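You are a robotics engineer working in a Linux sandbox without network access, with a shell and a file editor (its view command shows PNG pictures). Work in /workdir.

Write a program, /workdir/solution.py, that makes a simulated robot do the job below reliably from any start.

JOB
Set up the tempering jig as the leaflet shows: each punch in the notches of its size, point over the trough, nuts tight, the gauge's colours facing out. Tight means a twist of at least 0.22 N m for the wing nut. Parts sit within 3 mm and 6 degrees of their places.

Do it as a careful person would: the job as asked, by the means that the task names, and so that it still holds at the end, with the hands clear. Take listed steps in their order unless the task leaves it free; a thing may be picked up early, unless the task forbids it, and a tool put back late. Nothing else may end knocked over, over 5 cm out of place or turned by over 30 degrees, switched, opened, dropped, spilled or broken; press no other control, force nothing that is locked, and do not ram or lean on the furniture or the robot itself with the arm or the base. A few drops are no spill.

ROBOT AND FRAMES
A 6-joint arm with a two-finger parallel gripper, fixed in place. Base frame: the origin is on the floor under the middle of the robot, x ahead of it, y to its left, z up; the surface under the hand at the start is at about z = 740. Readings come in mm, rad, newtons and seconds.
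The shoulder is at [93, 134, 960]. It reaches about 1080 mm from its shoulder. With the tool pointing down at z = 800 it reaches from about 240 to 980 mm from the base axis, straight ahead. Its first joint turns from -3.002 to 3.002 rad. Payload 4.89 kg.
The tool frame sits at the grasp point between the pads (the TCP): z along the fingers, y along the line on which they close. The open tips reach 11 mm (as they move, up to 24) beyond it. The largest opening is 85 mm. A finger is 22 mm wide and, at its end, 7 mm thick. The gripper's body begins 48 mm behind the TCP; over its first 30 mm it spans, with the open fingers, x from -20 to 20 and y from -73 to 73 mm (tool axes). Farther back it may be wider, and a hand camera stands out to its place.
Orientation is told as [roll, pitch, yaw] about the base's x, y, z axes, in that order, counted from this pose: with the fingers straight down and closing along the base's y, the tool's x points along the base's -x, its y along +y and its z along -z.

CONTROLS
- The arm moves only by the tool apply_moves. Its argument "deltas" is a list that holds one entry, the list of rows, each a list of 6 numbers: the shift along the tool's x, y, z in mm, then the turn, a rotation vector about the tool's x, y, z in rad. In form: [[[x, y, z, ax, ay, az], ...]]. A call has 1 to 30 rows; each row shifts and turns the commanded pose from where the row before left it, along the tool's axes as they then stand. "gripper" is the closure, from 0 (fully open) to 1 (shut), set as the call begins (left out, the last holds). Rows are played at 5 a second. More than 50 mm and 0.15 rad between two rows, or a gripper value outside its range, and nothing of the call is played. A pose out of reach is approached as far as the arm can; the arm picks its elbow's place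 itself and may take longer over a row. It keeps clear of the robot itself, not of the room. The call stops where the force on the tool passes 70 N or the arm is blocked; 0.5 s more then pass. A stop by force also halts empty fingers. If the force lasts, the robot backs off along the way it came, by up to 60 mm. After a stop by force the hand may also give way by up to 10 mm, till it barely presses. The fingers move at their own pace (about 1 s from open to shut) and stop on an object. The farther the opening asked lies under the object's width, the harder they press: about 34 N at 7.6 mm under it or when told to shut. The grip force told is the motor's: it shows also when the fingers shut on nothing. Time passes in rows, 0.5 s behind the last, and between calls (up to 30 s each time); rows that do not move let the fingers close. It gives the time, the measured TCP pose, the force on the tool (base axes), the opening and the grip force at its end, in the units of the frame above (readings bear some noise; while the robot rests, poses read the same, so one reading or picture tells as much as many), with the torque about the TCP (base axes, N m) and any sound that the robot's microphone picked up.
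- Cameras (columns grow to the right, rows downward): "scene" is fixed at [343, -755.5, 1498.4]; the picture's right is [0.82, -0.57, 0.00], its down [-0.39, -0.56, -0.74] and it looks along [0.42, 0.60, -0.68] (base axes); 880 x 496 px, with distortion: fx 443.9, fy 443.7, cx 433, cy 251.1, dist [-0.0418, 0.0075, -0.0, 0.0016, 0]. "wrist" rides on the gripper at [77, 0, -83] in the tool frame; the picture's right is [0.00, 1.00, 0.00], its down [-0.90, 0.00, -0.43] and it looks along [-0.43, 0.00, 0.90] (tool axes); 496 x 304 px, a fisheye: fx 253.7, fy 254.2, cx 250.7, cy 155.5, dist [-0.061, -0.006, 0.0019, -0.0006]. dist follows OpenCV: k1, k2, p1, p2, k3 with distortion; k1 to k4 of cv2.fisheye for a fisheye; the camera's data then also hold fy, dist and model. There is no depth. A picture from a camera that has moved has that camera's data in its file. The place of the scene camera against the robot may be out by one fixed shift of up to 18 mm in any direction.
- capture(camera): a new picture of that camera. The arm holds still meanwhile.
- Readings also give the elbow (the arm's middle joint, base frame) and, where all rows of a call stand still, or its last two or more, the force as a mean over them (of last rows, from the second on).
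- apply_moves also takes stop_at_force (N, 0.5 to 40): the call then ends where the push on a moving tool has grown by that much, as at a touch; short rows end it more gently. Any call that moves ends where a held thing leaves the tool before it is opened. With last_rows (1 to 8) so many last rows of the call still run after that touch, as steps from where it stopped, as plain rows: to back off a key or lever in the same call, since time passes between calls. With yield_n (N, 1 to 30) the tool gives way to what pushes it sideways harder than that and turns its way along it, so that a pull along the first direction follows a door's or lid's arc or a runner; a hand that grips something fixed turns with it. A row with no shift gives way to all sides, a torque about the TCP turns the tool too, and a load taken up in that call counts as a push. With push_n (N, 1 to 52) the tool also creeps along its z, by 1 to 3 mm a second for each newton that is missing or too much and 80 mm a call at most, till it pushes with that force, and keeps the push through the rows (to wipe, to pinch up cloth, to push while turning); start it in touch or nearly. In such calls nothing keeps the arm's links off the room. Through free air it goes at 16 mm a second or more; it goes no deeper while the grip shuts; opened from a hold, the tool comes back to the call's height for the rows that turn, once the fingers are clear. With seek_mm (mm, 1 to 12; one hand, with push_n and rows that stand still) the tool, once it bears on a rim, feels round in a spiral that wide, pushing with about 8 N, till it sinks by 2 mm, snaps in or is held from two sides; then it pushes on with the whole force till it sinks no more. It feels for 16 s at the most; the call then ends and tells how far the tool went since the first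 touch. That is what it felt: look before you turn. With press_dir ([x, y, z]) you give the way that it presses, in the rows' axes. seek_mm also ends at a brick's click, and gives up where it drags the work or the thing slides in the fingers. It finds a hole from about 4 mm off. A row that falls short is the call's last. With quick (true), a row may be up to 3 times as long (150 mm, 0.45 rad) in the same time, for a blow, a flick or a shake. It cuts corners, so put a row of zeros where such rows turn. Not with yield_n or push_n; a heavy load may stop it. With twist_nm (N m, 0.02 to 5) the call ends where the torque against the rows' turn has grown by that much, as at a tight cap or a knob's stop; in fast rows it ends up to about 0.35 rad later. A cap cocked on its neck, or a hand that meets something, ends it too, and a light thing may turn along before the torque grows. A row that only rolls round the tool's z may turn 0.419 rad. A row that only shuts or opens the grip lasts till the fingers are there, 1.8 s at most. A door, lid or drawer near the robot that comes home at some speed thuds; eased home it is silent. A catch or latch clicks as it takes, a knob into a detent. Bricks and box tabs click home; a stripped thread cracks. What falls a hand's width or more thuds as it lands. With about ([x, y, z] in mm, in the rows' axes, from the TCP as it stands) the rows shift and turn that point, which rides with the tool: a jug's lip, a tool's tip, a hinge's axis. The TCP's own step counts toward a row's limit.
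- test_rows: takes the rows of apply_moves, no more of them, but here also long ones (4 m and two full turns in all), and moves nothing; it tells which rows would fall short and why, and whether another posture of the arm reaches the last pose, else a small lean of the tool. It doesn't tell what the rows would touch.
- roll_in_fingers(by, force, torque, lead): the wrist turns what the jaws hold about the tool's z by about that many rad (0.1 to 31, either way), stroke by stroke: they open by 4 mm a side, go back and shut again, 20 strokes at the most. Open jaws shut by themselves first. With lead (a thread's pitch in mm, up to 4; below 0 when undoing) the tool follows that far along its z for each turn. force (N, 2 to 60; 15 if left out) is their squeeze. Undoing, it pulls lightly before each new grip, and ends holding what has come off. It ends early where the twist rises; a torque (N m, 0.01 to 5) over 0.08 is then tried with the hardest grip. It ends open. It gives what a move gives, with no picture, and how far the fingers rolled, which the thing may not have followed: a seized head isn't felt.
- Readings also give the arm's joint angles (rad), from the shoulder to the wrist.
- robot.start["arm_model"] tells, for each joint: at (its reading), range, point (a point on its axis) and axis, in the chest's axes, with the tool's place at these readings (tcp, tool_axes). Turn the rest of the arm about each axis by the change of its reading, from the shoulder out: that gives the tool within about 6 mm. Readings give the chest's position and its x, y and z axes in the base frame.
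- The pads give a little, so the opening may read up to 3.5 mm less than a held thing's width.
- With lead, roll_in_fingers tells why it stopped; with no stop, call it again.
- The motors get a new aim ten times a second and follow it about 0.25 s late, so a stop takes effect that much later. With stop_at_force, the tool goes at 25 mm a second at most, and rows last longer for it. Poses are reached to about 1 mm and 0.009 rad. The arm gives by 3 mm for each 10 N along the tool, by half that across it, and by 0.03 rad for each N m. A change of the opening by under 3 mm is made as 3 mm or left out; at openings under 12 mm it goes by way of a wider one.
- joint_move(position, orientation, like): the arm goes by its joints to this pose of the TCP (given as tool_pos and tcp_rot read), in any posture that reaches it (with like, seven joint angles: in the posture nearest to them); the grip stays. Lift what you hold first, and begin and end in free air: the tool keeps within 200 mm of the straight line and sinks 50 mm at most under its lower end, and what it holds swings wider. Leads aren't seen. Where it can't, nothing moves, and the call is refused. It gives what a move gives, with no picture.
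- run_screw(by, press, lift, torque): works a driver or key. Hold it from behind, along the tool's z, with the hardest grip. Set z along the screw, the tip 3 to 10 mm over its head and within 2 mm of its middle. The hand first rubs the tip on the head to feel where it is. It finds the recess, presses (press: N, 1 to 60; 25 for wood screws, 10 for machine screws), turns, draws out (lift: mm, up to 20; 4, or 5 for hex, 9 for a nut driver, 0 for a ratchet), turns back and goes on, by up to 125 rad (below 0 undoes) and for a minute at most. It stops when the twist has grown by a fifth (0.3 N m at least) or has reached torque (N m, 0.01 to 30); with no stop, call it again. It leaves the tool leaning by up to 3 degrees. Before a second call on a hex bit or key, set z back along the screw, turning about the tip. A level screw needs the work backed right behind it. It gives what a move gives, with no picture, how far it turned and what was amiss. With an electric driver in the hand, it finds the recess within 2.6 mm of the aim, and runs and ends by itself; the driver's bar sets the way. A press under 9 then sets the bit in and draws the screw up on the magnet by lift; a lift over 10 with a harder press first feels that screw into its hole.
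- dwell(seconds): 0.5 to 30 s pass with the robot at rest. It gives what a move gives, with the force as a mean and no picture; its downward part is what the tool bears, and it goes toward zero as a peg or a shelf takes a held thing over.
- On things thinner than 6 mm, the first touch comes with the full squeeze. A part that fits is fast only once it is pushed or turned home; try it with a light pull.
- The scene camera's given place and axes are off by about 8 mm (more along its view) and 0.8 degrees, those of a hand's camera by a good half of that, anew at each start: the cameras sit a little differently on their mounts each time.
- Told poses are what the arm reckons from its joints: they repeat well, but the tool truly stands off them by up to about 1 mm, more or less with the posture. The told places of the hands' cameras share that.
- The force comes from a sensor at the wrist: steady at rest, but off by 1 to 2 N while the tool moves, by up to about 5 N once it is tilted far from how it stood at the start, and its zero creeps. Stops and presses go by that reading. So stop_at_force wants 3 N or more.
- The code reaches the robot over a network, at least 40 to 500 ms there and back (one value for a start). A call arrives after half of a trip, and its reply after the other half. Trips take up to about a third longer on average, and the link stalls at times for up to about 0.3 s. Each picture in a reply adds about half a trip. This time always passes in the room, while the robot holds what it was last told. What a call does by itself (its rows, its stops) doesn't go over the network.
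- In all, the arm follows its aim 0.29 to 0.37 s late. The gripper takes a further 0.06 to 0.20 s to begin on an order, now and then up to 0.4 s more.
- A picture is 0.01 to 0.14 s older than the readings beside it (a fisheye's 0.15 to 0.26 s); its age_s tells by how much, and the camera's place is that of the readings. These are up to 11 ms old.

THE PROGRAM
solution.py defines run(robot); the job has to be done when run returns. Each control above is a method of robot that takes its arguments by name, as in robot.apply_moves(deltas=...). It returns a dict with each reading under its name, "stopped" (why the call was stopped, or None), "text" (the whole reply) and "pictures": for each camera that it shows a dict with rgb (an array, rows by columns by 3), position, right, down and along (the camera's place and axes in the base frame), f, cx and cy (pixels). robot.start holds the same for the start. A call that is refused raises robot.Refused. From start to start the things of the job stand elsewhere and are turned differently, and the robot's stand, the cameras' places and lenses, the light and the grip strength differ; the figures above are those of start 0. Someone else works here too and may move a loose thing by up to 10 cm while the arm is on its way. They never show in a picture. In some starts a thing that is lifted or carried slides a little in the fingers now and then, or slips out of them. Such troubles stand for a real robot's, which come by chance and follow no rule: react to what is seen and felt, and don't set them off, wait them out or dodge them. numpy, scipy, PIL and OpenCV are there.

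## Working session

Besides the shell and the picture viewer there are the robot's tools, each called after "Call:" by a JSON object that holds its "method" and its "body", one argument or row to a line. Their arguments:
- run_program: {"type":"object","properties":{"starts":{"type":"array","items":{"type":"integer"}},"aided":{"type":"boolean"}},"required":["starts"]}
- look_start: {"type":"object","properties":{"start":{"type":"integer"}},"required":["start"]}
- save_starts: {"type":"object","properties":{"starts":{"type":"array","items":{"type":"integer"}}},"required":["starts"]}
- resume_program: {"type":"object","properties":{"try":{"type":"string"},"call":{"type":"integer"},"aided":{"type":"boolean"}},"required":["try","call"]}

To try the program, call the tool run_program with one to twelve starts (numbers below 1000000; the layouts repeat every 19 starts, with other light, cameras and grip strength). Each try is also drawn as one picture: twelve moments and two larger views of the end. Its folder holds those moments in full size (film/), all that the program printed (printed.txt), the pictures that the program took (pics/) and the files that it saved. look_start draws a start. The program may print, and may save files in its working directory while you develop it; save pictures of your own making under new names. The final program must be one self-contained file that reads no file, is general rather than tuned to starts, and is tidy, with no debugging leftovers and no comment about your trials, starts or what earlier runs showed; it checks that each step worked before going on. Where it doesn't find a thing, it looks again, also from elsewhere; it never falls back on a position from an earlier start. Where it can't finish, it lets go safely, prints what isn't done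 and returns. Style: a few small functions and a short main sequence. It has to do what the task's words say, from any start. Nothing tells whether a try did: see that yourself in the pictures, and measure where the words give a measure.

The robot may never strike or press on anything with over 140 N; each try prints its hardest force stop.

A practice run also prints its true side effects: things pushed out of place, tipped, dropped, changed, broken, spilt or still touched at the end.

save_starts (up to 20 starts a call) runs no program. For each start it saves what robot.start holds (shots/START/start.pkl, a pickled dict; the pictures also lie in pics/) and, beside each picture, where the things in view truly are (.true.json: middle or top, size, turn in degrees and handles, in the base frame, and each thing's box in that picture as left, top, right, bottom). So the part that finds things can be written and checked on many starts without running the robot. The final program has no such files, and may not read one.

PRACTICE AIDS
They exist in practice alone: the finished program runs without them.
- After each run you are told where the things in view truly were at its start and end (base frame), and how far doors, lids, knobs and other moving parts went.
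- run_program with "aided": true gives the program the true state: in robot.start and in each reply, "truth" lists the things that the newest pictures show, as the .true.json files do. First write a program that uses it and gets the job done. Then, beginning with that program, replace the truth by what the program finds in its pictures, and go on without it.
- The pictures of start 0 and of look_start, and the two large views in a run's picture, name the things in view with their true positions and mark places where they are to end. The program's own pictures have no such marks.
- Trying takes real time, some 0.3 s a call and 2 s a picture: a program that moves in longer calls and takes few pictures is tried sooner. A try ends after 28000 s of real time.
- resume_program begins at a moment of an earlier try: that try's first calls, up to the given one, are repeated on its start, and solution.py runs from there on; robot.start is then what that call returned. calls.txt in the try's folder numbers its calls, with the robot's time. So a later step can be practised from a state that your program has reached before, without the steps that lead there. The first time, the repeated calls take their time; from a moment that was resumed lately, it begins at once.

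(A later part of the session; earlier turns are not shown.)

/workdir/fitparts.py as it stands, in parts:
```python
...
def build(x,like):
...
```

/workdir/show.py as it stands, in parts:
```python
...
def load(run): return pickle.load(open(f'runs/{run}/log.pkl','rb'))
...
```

View /workdir/tmp/a.png

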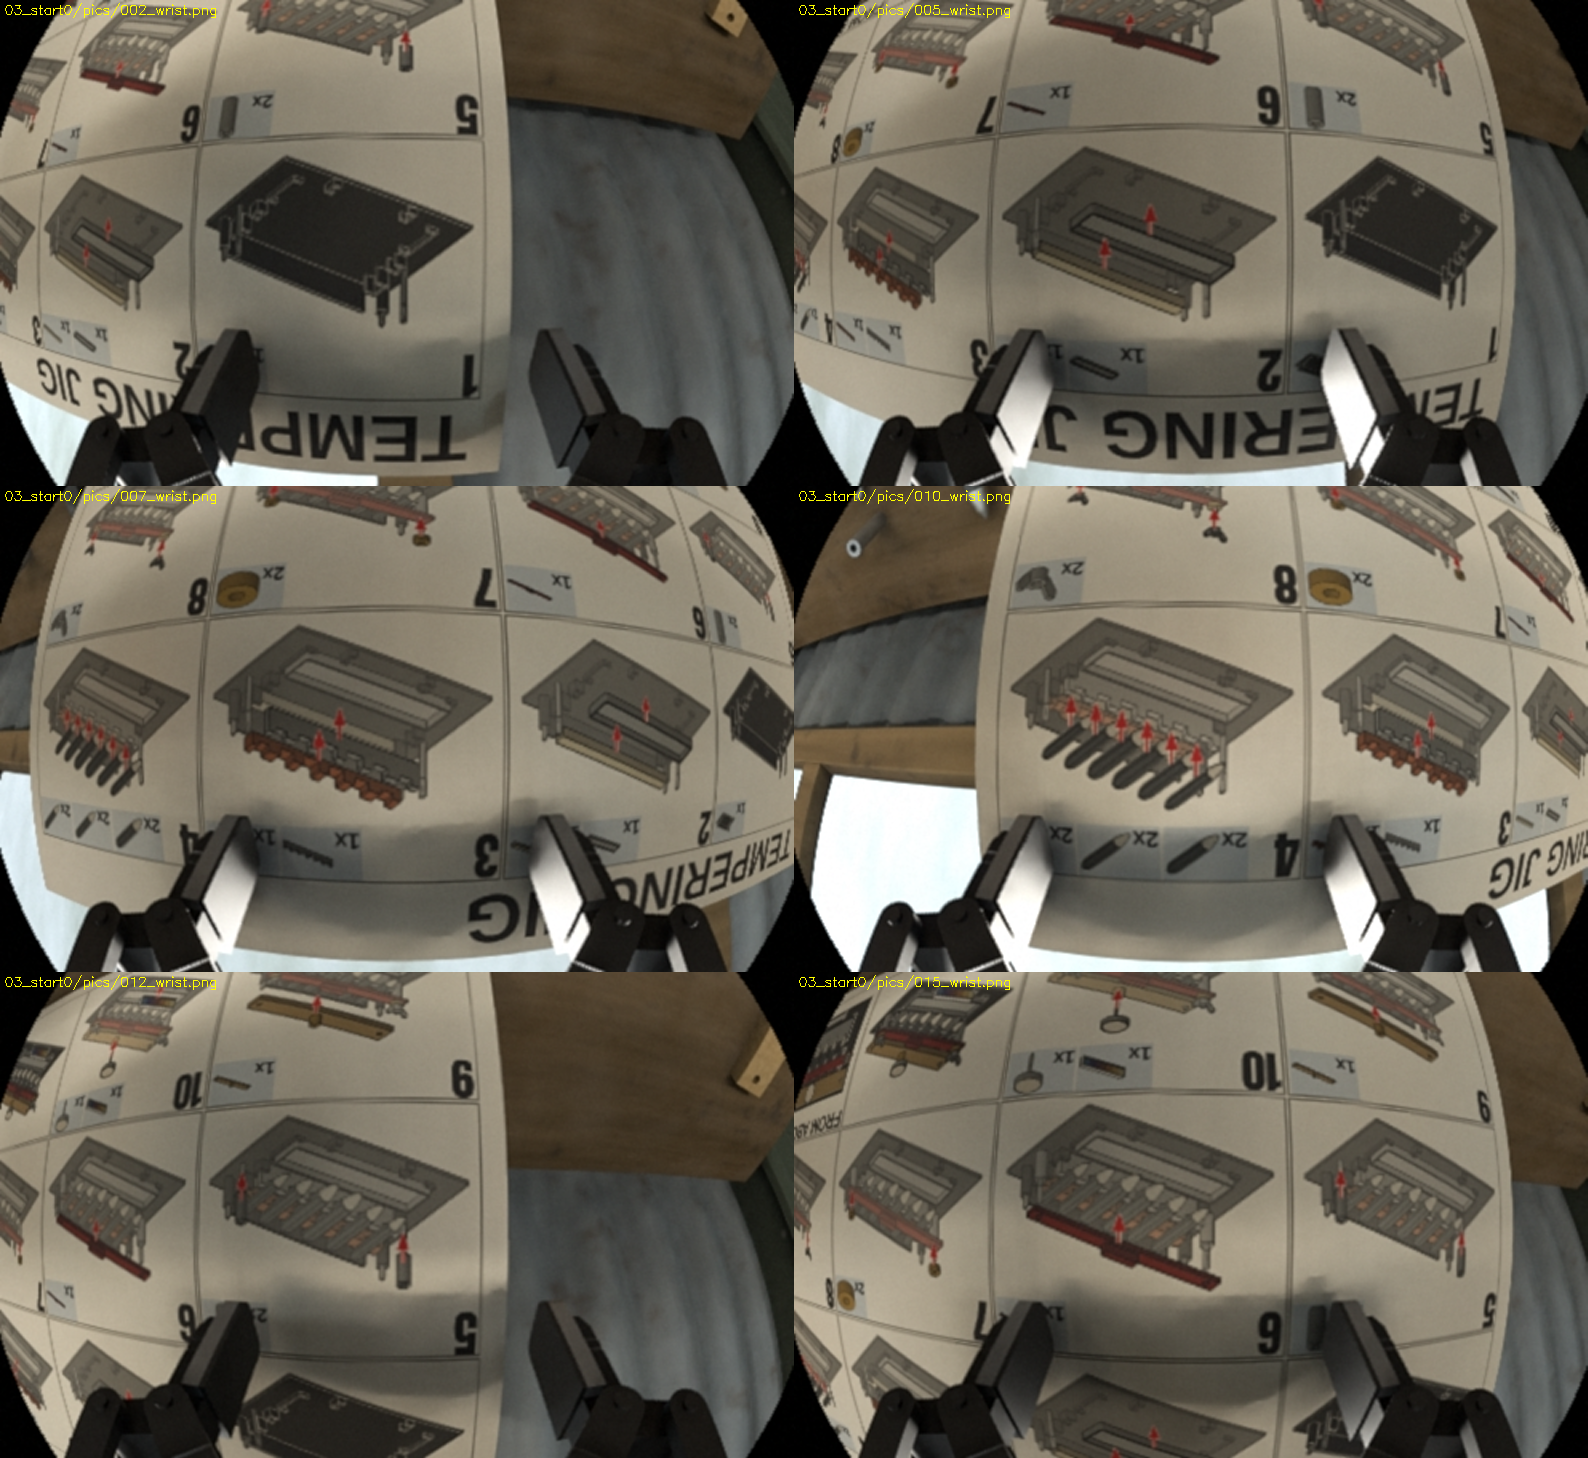

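View /workdir/tmp/b.png

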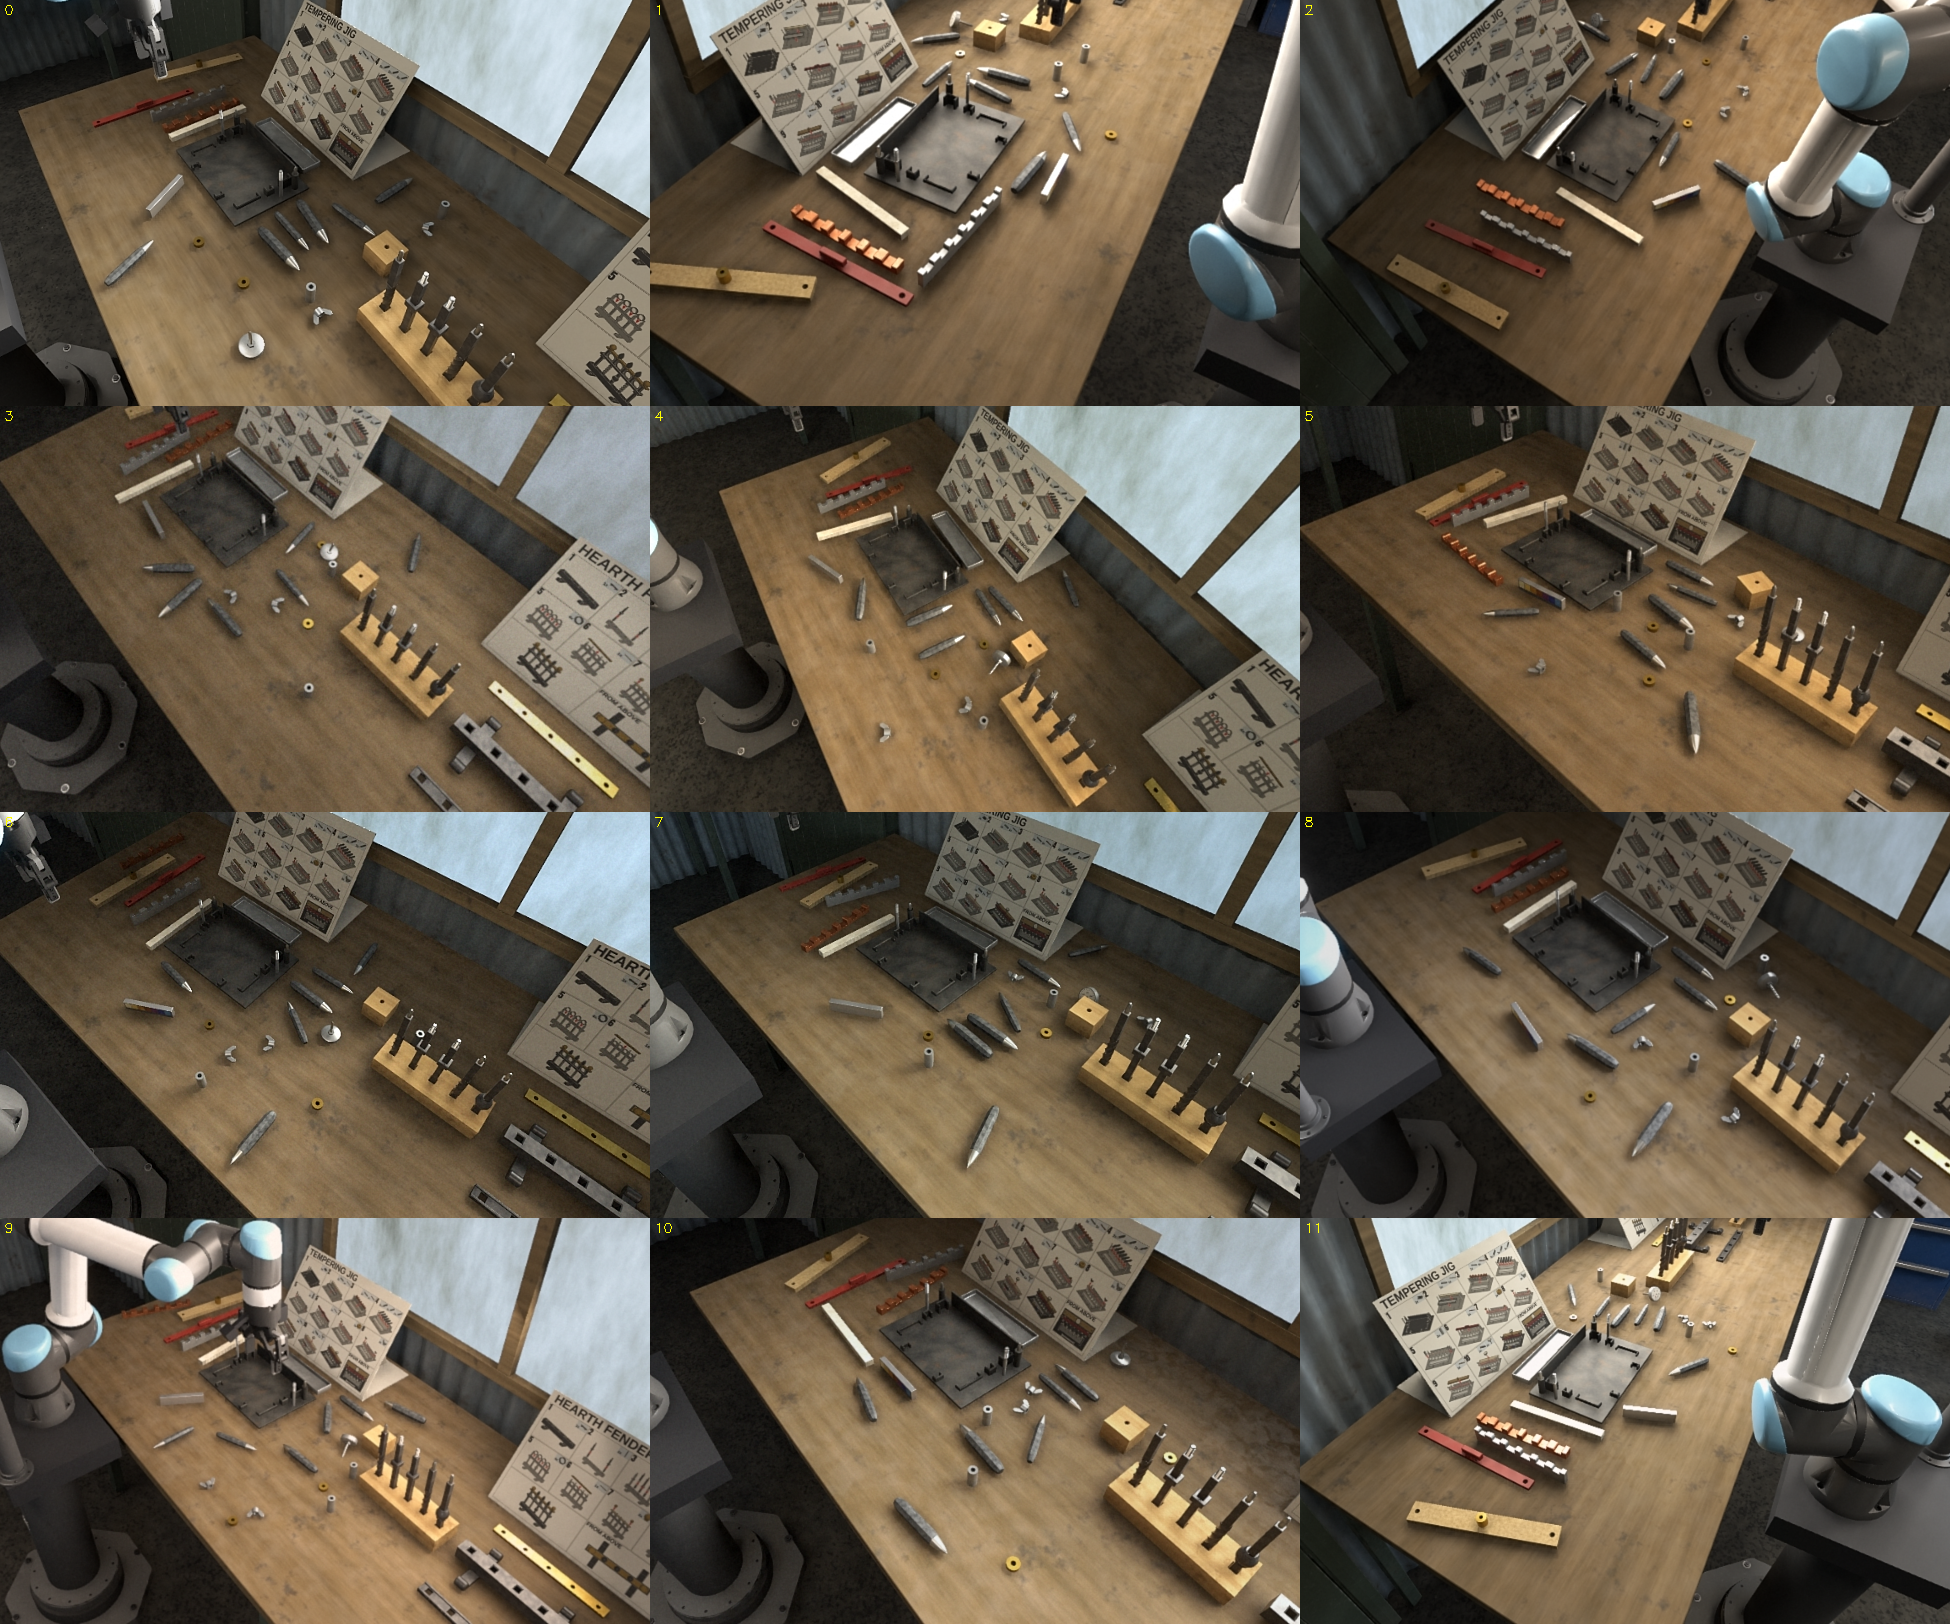

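```bash
mkdir -p /workdir/src && cd /workdir && cat > src/a_geometry.py <<'E'
"""Sets up the tempering jig in the order of its leaflet.

Parts are found and measured by fitting edge models to wrist camera pictures. Lengths are in mm, angles in rad,
and a pose is a 4 x 4 matrix in the base frame.
"""
import itertools
from dataclasses import dataclass, field

import cv2
import numpy as np
from scipy import ndimage
from scipy.spatial.transform import Rotation

PI = np.pi
X, Y, Z = np.eye(3)


class Trouble(Exception):
    """A step did not work."""


# ---------------------------------------------------------------- geometry

def unit(v):
    return v / np.maximum(np.linalg.norm(v, axis=-1, keepdims=True), 1e-9)


def wrap(angle):
    return (angle + PI) % (2 * PI) - PI


def frame(axes, origin):
    pose = np.eye(4)
    pose[:3, :3], pose[:3, 3] = axes, origin
    return pose


def shift(x=0.0, y=0.0, z=0.0):
    return frame(np.eye(3), (x, y, z))


def turn(vector):
    return frame(cv2.Rodrigues(np.asarray(vector, float))[0], 0)


def inverse(pose):
    return frame(pose[:3, :3].T, -pose[:3, :3].T @ pose[:3, 3])


def apply(pose, points):
    return points @ pose[:3, :3].T + pose[:3, 3]


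def nudge(change):
    """The pose made of a shift and a rotation vector."""
    return frame(turn(change[3:])[:3, :3], change[:3])


def difference(start, end):
    """Shift and rotation vector from one pose to another, in the axes of the first."""
    step = inverse(start) @ end
    return np.r_[step[:3, 3], Rotation.from_matrix(step[:3, :3]).as_rotvec()]


def raised(pose, height):
    return shift(z=height) @ pose


def heading(vector):
    return np.arctan2(vector[1], vector[0])


def swing(start, end):
    """The smallest rotation vector that takes one direction to another."""
    axis = np.cross(start, end)
    return unit(axis) * np.arctan2(np.linalg.norm(axis), start @ end)
E
cat > src/b_arm.py <<'E'


# ---------------------------------------------------------------- arm

DOWN = np.diag([-1.0, 1.0, -1.0, 1.0])
SHOULDER = np.array([60.0, 0.0, 960.0])
UPPER_ARM, FOREARM, WRIST_SIDE, WRIST_LINK, HAND_LENGTH = 425.0, 392.0, 134.0, 100.0, 242.0
ROLL_LIMIT = 2.9


def tool_pose(position, yaw, lean=(0, 0, 0)):
    return shift(*position) @ turn(lean) @ turn(yaw * Z) @ DOWN


def posture(pose):
    """Wrist roll, spare reach, and the places of elbow and wrist joints for a tool pose; None if out of reach."""
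    along = pose[:3, 2]
    hand = pose[:3, 3] - HAND_LENGTH * along
    radius = np.hypot(*(hand - SHOULDER)[:2])
    if radius < 220:
        return None
    pan = heading(hand - SHOULDER) - np.arcsin(WRIST_SIDE / radius)
    ahead, side = np.array([np.cos(pan), np.sin(pan), 0]), np.array([-np.sin(pan), np.cos(pan), 0])
    link = unit(np.cross(along, side))
    wrist = hand - WRIST_LINK * link
    out, up = (wrist - SHOULDER) @ ahead, wrist[2] - SHOULDER[2]
    span = np.hypot(out, up)
    spare = UPPER_ARM + FOREARM - span
    roll = np.arctan2(link @ pose[:3, 1], -link @ pose[:3, 0])
    if spare < 3 or out < 170 or abs(roll) > ROLL_LIMIT or abs(along @ side) > 0.85:
        return None
    rise = np.arctan2(up, out) + np.arccos((span ** 2 + UPPER_ARM ** 2 - FOREARM ** 2) / (2 * span * UPPER_ARM))
    elbow = SHOULDER + 7 * side + UPPER_ARM * (np.cos(rise) * ahead + np.sin(rise) * Z)
    return dict(pan=pan, roll=roll, spare=spare, side=side, link=link, elbow=elbow, wrist=wrist, hand=hand)


def lean_and_yaw(pose):
    """The tool's lean from the vertical, and its yaw counted so that the wrist does not wind past its stop."""
    lean = swing(-Z, pose[:3, 2])
    yaw = heading((turn(-lean) @ pose @ DOWN)[:3, 0])
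    hand = pose[:3, 3] - HAND_LENGTH * pose[:3, 2] - SHOULDER
    pan = heading(hand) - np.arcsin(min(1.0, WRIST_SIDE / np.hypot(*hand[:2])))
    link = np.cross(pose[:3, 2], [-np.sin(pan), np.cos(pan), 0])
    wound = pan - np.arctan2(link @ pose[:3, 1], -link @ pose[:3, 0])
    return lean, wound + wrap(yaw - wound)


def line(start, end, step=45.0):
    """Poses on the straight way from one tool pose to another, without the first."""
    (lean0, yaw0), (lean1, yaw1) = lean_and_yaw(start), lean_and_yaw(end)
    way = end[:3, 3] - start[:3, 3]
    count = int(max(np.linalg.norm(way) / step, (abs(yaw1 - yaw0) + np.linalg.norm(lean1 - lean0)) / 0.14)) + 1
    return [tool_pose(start[:3, 3] + f * way, yaw0 + f * (yaw1 - yaw0), lean0 + f * (lean1 - lean0))
            for f in np.arange(1, count + 1) / count]


class Arm:
    """Moves the tool and keeps the newest readings."""

    def __init__(self, robot):
        self.robot = robot
        self.note(robot.start)

    def note(self, reply):
        self.reply = reply
        self.pose = frame(Rotation.from_euler('xyz', reply['tcp_rot']).as_matrix(), reply['tool_pos']) @ DOWN
        self.width = reply['gripper_width']
        self.force = np.array(reply.get('mean force', reply['wrist_force']), float)

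    def play(self, rows, opening=None, **options):
        """Plays rows of tool steps; tells whether they all ran."""
        if opening is not None:
            options['gripper'] = float(np.clip(1 - opening / 85, 0, 1))
        rows = [[float(value) for value in row] for row in rows]
        for first in range(0, len(rows), 30):
            self.note(self.robot.apply_moves(deltas=[rows[first:first + 30]], **options))
            if self.reply['stopped']:
                return False
        return True

    def follow(self, poses, step=45.0, rest=1, **options):
        """Goes through the poses on straight lines."""
        way = [self.pose]
        for pose in poses:
            way += line(way[-1], pose, step)
        rows = [difference(a, b) for a, b in zip(way, way[1:])]
        return self.play(rows + [np.zeros(6)] * rest, **options)
E
cat > build.py <<'E'
import sys,glob
# usage: build.py [module letters] [dev files...]
letters=sys.argv[1]
s=''.join(open(f).read() for f in sorted(glob.glob('src/*.py')) if f[4] in letters or letters=='all')
open('lib.py','w').write(s)
for f in sys.argv[2:]: s+='\n\n'+open(f).read()
open('solution.py','w').write(s)
E
mkdir -p dev; cat > dev/exp1.py <<'E'
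import pickle,time
np.set_printoptions(suppress=True,linewidth=170,precision=2)
LOG=[]
def snap(arm,tag):
    o=arm.robot.capture(camera='wrist')
    LOG.append(dict(tag=tag,pic=o['pictures']['wrist'],truth=o.get('truth'),pose=arm.pose,width=arm.width))
CAM=np.array([77,0,-83.]);LOOK=unit(np.array([-0.43,0,0.903]))
def view(target,yaw,dist,pitch=0):
    T=turn(yaw*Z)@turn(pitch*Y)@DOWN
    T[:3,3]=np.array(target,float)-T[:3,:3]@(LOOK*dist+CAM)
    return T
def survey_poses():
    out=[]
    for r,pitch,azs in ((450,0.3,(0.8,0.3,-0.2,-0.7,-1.15)),(640,0.15,(-1.0,-0.65,-0.3,0.05,0.4,0.72)),(810,0,(0.55,0.25,-0.05,-0.35,-0.6,-0.82))):
        for a in azs:
            T=turn(a*Z)@turn(pitch*Y)@DOWN
            T[:3,3]=SHOULDER+[(r-(70 if pitch>.2 else 0))*np.cos(a),(r-(70 if pitch>.2 else 0))*np.sin(a),55]
            out.append(T)
    return out
def run(robot):
    t0=time.time()
    arm=Arm(robot)
    jig=[t for t in robot.start['truth'] if 'jig base' in t['name']][0]
    print(jig, time.time())
    J=np.array([v for k,v in jig.items() if k in('middle','top')][0],float);J[2]=740
    for T in survey_poses():
        if posture(T) is None: print('unreach',T[:3,3]);continue
        arm.follow([T],rest=2);d=difference(T,arm.pose);print('err',d[:3],d[3:]*1000,arm.reply['joint angles'],round(posture(T)['roll'],3));snap(arm,'survey')
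    arm.follow([tool_pose([J[0],J[1],1015],0)])
    for dx,dy,yaw,dist,pitch in ((0,0,0,250,0),(20,90,0.3,200,0),(0,80,1.57,200,0),(0,-80,2.4,210,0),(0,-80,-1.57,200,0),(20,-90,-0.3,200,0),(0,0,0,200,-0.5),(0,0,0,200,0.5)):
        T=view(J+[dx,dy,20],yaw,dist,pitch);T[2,3]=max(T[2,3],865)
        if posture(T) is None: print('unreach',T[:3,3]);continue
        arm.follow([T],rest=2);snap(arm,'jig')
    arm.follow([tool_pose(J+[-30,0,120],0)])
    for w in (85,40,0):
        arm.follow([tool_pose(J+[-30,0,42],0)],opening=w,rest=6)
        f0=arm.force
        arm.follow([tool_pose(J+[-30,0,10],0)],step=1.5,rest=0,stop_at_force=4)
        a=arm.pose[2,3],arm.force-f0,arm.reply['stopped']
        arm.note(robot.dwell(seconds=0.5))
        print('TOUCH',w,arm.width,a,arm.pose[2,3],arm.force-f0)
        arm.follow([tool_pose(J+[-30,0,42],0)])
    if abs(J[0]-695)<2 and abs(J[1]+55)<2:
        arm.follow([tool_pose(J+[-30,0,120],0),tool_pose([430,-330,860],0)])
        for w in (85,60,40,20,0):
            arm.follow([tool_pose([430,-330,772],0)],opening=w,rest=6);f0=arm.force
            snap(arm,'hand')
            arm.follow([tool_pose([430,-330,742],0)],step=1.5,rest=0,stop_at_force=4)
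            a=arm.pose[2,3],arm.force-f0,arm.reply['stopped']
            print(arm.reply['text'])
            arm.note(robot.dwell(seconds=0.5))
            print('TABLE',w,arm.width,a,arm.pose[2,3],arm.force-f0)
            arm.follow([tool_pose([430,-330,772],0)])
        arm.follow([tool_pose([430,-330,860],0),tool_pose(J+[0,0,120],1.57)],rest=3)
        for k in range(6):
            P=arm.pose;res=[]
            for s in (1,1,1,1,-1,-1,-1,-1):
                r=np.zeros(6);r[k]=s*(0.3 if k<3 else 0.002);arm.play([r,np.zeros(6)]);d=difference(P,arm.pose);res.append(d[k]*(1 if k<3 else 1000))
            print('small',k,np.array(res),d[:3],d[3:]*1000)
    arm.follow([tool_pose(J+[-30,0,200],0)])
    pickle.dump(LOG,open('log.pkl','wb'));print('real',time.time()-t0,time.time())
E
python build.py ab dev/exp1.py; python - <<'E'
import sys;sys.path.insert(0,'/workdir')
from solution import *
import json,glob
for T in survey_poses():
    p=posture(T);print(T[:3,3],None if p is None else (round(p['roll'],2),round(p['spare'])))
print(posture(tool_pose([561,13.4,1052.2],0)))
print(json.load(open(glob.glob('/workdir/shots/0/pics/*scene.true.json')[0]))[:1] if 1 else 0)
E
```

```text
[ 324.75  272.6  1015.  ] (np.float64(-0.29), 357)
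[ 423.03  112.3  1015.  ] (np.float64(-0.29), 357)
[ 432.43  -75.49 1015.  ] (np.float64(-0.29), 357)
[ 350.64 -244.8  1015.  ] (np.float64(-0.29), 357)
[ 215.23 -346.85 1015.  ] (np.float64(-0.29), 357)
[ 405.79 -538.54 1015.  ] (np.float64(-0.2), 174)
[ 569.49 -387.32 1015.  ] (np.float64(-0.2), 174)
[ 671.42 -189.13 1015.  ] (np.float64(-0.2), 174)
[ 699.2    31.99 1015.  ] (np.float64(-0.2), 174)
[ 649.48  249.23 1015.  ] (np.float64(-0.2), 174)
[ 541.16  422.01 1015.  ] (np.float64(-0.2), 174)
[ 750.54  423.38 1015.  ] (np.float64(-0.17), 58)
[ 844.82  200.4  1015.  ] (np.float64(-0.17), 58)
[ 868.99  -40.48 1015.  ] (np.float64(-0.17), 58)
[ 820.89 -277.75 1015.  ] (np.float64(-0.17), 58)
[ 728.52 -457.36 1015.  ] (np.float64(-0.17), 58)
[ 612.6  -592.23 1015.  ] (np.float64(-0.17), 58)
{'pan': np.float64(-0.24392192802142915), 'roll': np.float64(-0.24392192802142912), 'spare': np.float64(308.7406739307655), 'side': array([0.24, 0.97, 0.  ]), 'link': array([ 0.97, -0.24,  0.  ]), 'elbow': array([  63.24,    6.41, 1385.  ]), 'wrist': array([ 463.96,   37.55, 1294.2 ]), 'hand': array([ 561. ,   13.4, 1294.2])}Traceback (most recent call last):
  File "<stdin>", line 7, in <module>
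KeyError: slice(None, 1, None)
```

```bash
cd /workdir; python - <<'E'
import json,glob,pickle
j=json.load(open(glob.glob('/workdir/shots/0/pics/*scene.true.json')[0]))
print(str(j)[:900])
L=pickle.load(open('runs/004_start0/log.pkl','rb')) if glob.glob('runs/004_start0/log.pkl') else None
if L: print(str(L[0]['truth'])[:700]); print({k:v for k,v in L[0]['pic'].items() if k!='rgb'})
E
```

```text
{'time_s': 0.0, 'things': [{'name': 'tempering jig base', 'centre': [695.0, -55.0, 784.0], 'size': [300.0, 200.0, 89.0], 'yaw': -90.0, 'tilt': 0, 'foot_top_z': [740.0, 829.0], 'box': [326, 199, 459, 317]}, {'name': 'firebrick strip', 'centre': [718.0, 150.0, 748.0], 'size': [230.0, 20.0, 16.0], 'yaw': 1.0, 'tilt': 0, 'foot_top_z': [740.0, 756.0], 'box': [318, 194, 397, 233]}, {'name': 'copper comb', 'centre': [719.0, 191.0, 749.0], 'size': [230.0, 20.0, 19.0], 'yaw': -1.0, 'tilt': 0, 'foot_top_z': [740.0, 759.0], 'box': [312, 187, 390, 223]}, {'name': 'steel comb', 'centre': [710.0, 250.0, 757.0], 'size': [230.0, 11.0, 35.0], 'yaw': 0.0, 'tilt': 0, 'foot_top_z': [740.0, 775.0], 'box': [300, 174, 376, 213]}, {'name': 'quench trough', 'centre': [840.0, -45.0, 748.0], 'size': [220.0, 54.0, 17.0], 'yaw': -90.0, 'tilt': 0, 'foot_top_z': [740.0, 757.0], 'box': [405, 207, 470, 264]}, {'name': '
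[{'name': 'tempering jig base', 'centre': [695.0, -55.0, 784.0], 'size': [300.0, 200.0, 89.0], 'yaw': -90.0, 'tilt': 0, 'foot_top_z': [740.0, 829.0]}, {'name': 'firebrick strip', 'centre': [718.0, 150.0, 748.0], 'size': [230.0, 20.0, 16.0], 'yaw': 1.0, 'tilt': 0, 'foot_top_z': [740.0, 756.0]}, {'name': 'copper comb', 'centre': [719.0, 191.0, 749.0], 'size': [230.0, 20.0, 19.0], 'yaw': -1.0, 'tilt': 0, 'foot_top_z': [740.0, 759.0]}, {'name': 'steel comb', 'centre': [710.0, 250.0, 757.0], 'size': [230.0, 11.0, 35.0], 'yaw': 0.0, 'tilt': 0, 'foot_top_z': [740.0, 775.0]}, {'name': 'quench trough', 'centre': [840.0, -45.0, 748.0], 'size': [220.0, 54.0, 17.0], 'yaw': -90.0, 'tilt': 0, 'foot_top_z'
{'position': array([ 565.9,  -54.8, 1022.2]), 'right': array([ 1.e-04,  1.e+00, -7.e-04]), 'down': array([9.017e-01, 3.000e-04, 4.323e-01]), 'along': array([ 4.323e-01, -6.000e-04, -9.017e-01]), 'f': 253.7, 'cx': 250.7, 'cy': 155.5, 'fy': 254.2, 'dist': array([-0.061 , -0.006 ,  0.0019, -0.0006]), 'model': 'fisheye', 'age_s': 0.186}
```

```bash
cd /workdir; sed -i "s/J=np.array(\[v for k,v in jig.items() if k in('middle','top')\]\[0\],float)/J=np.array(jig['centre'],float)/" dev/exp1.py; python build.py ab dev/exp1.py
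```

```text
(no output)
```

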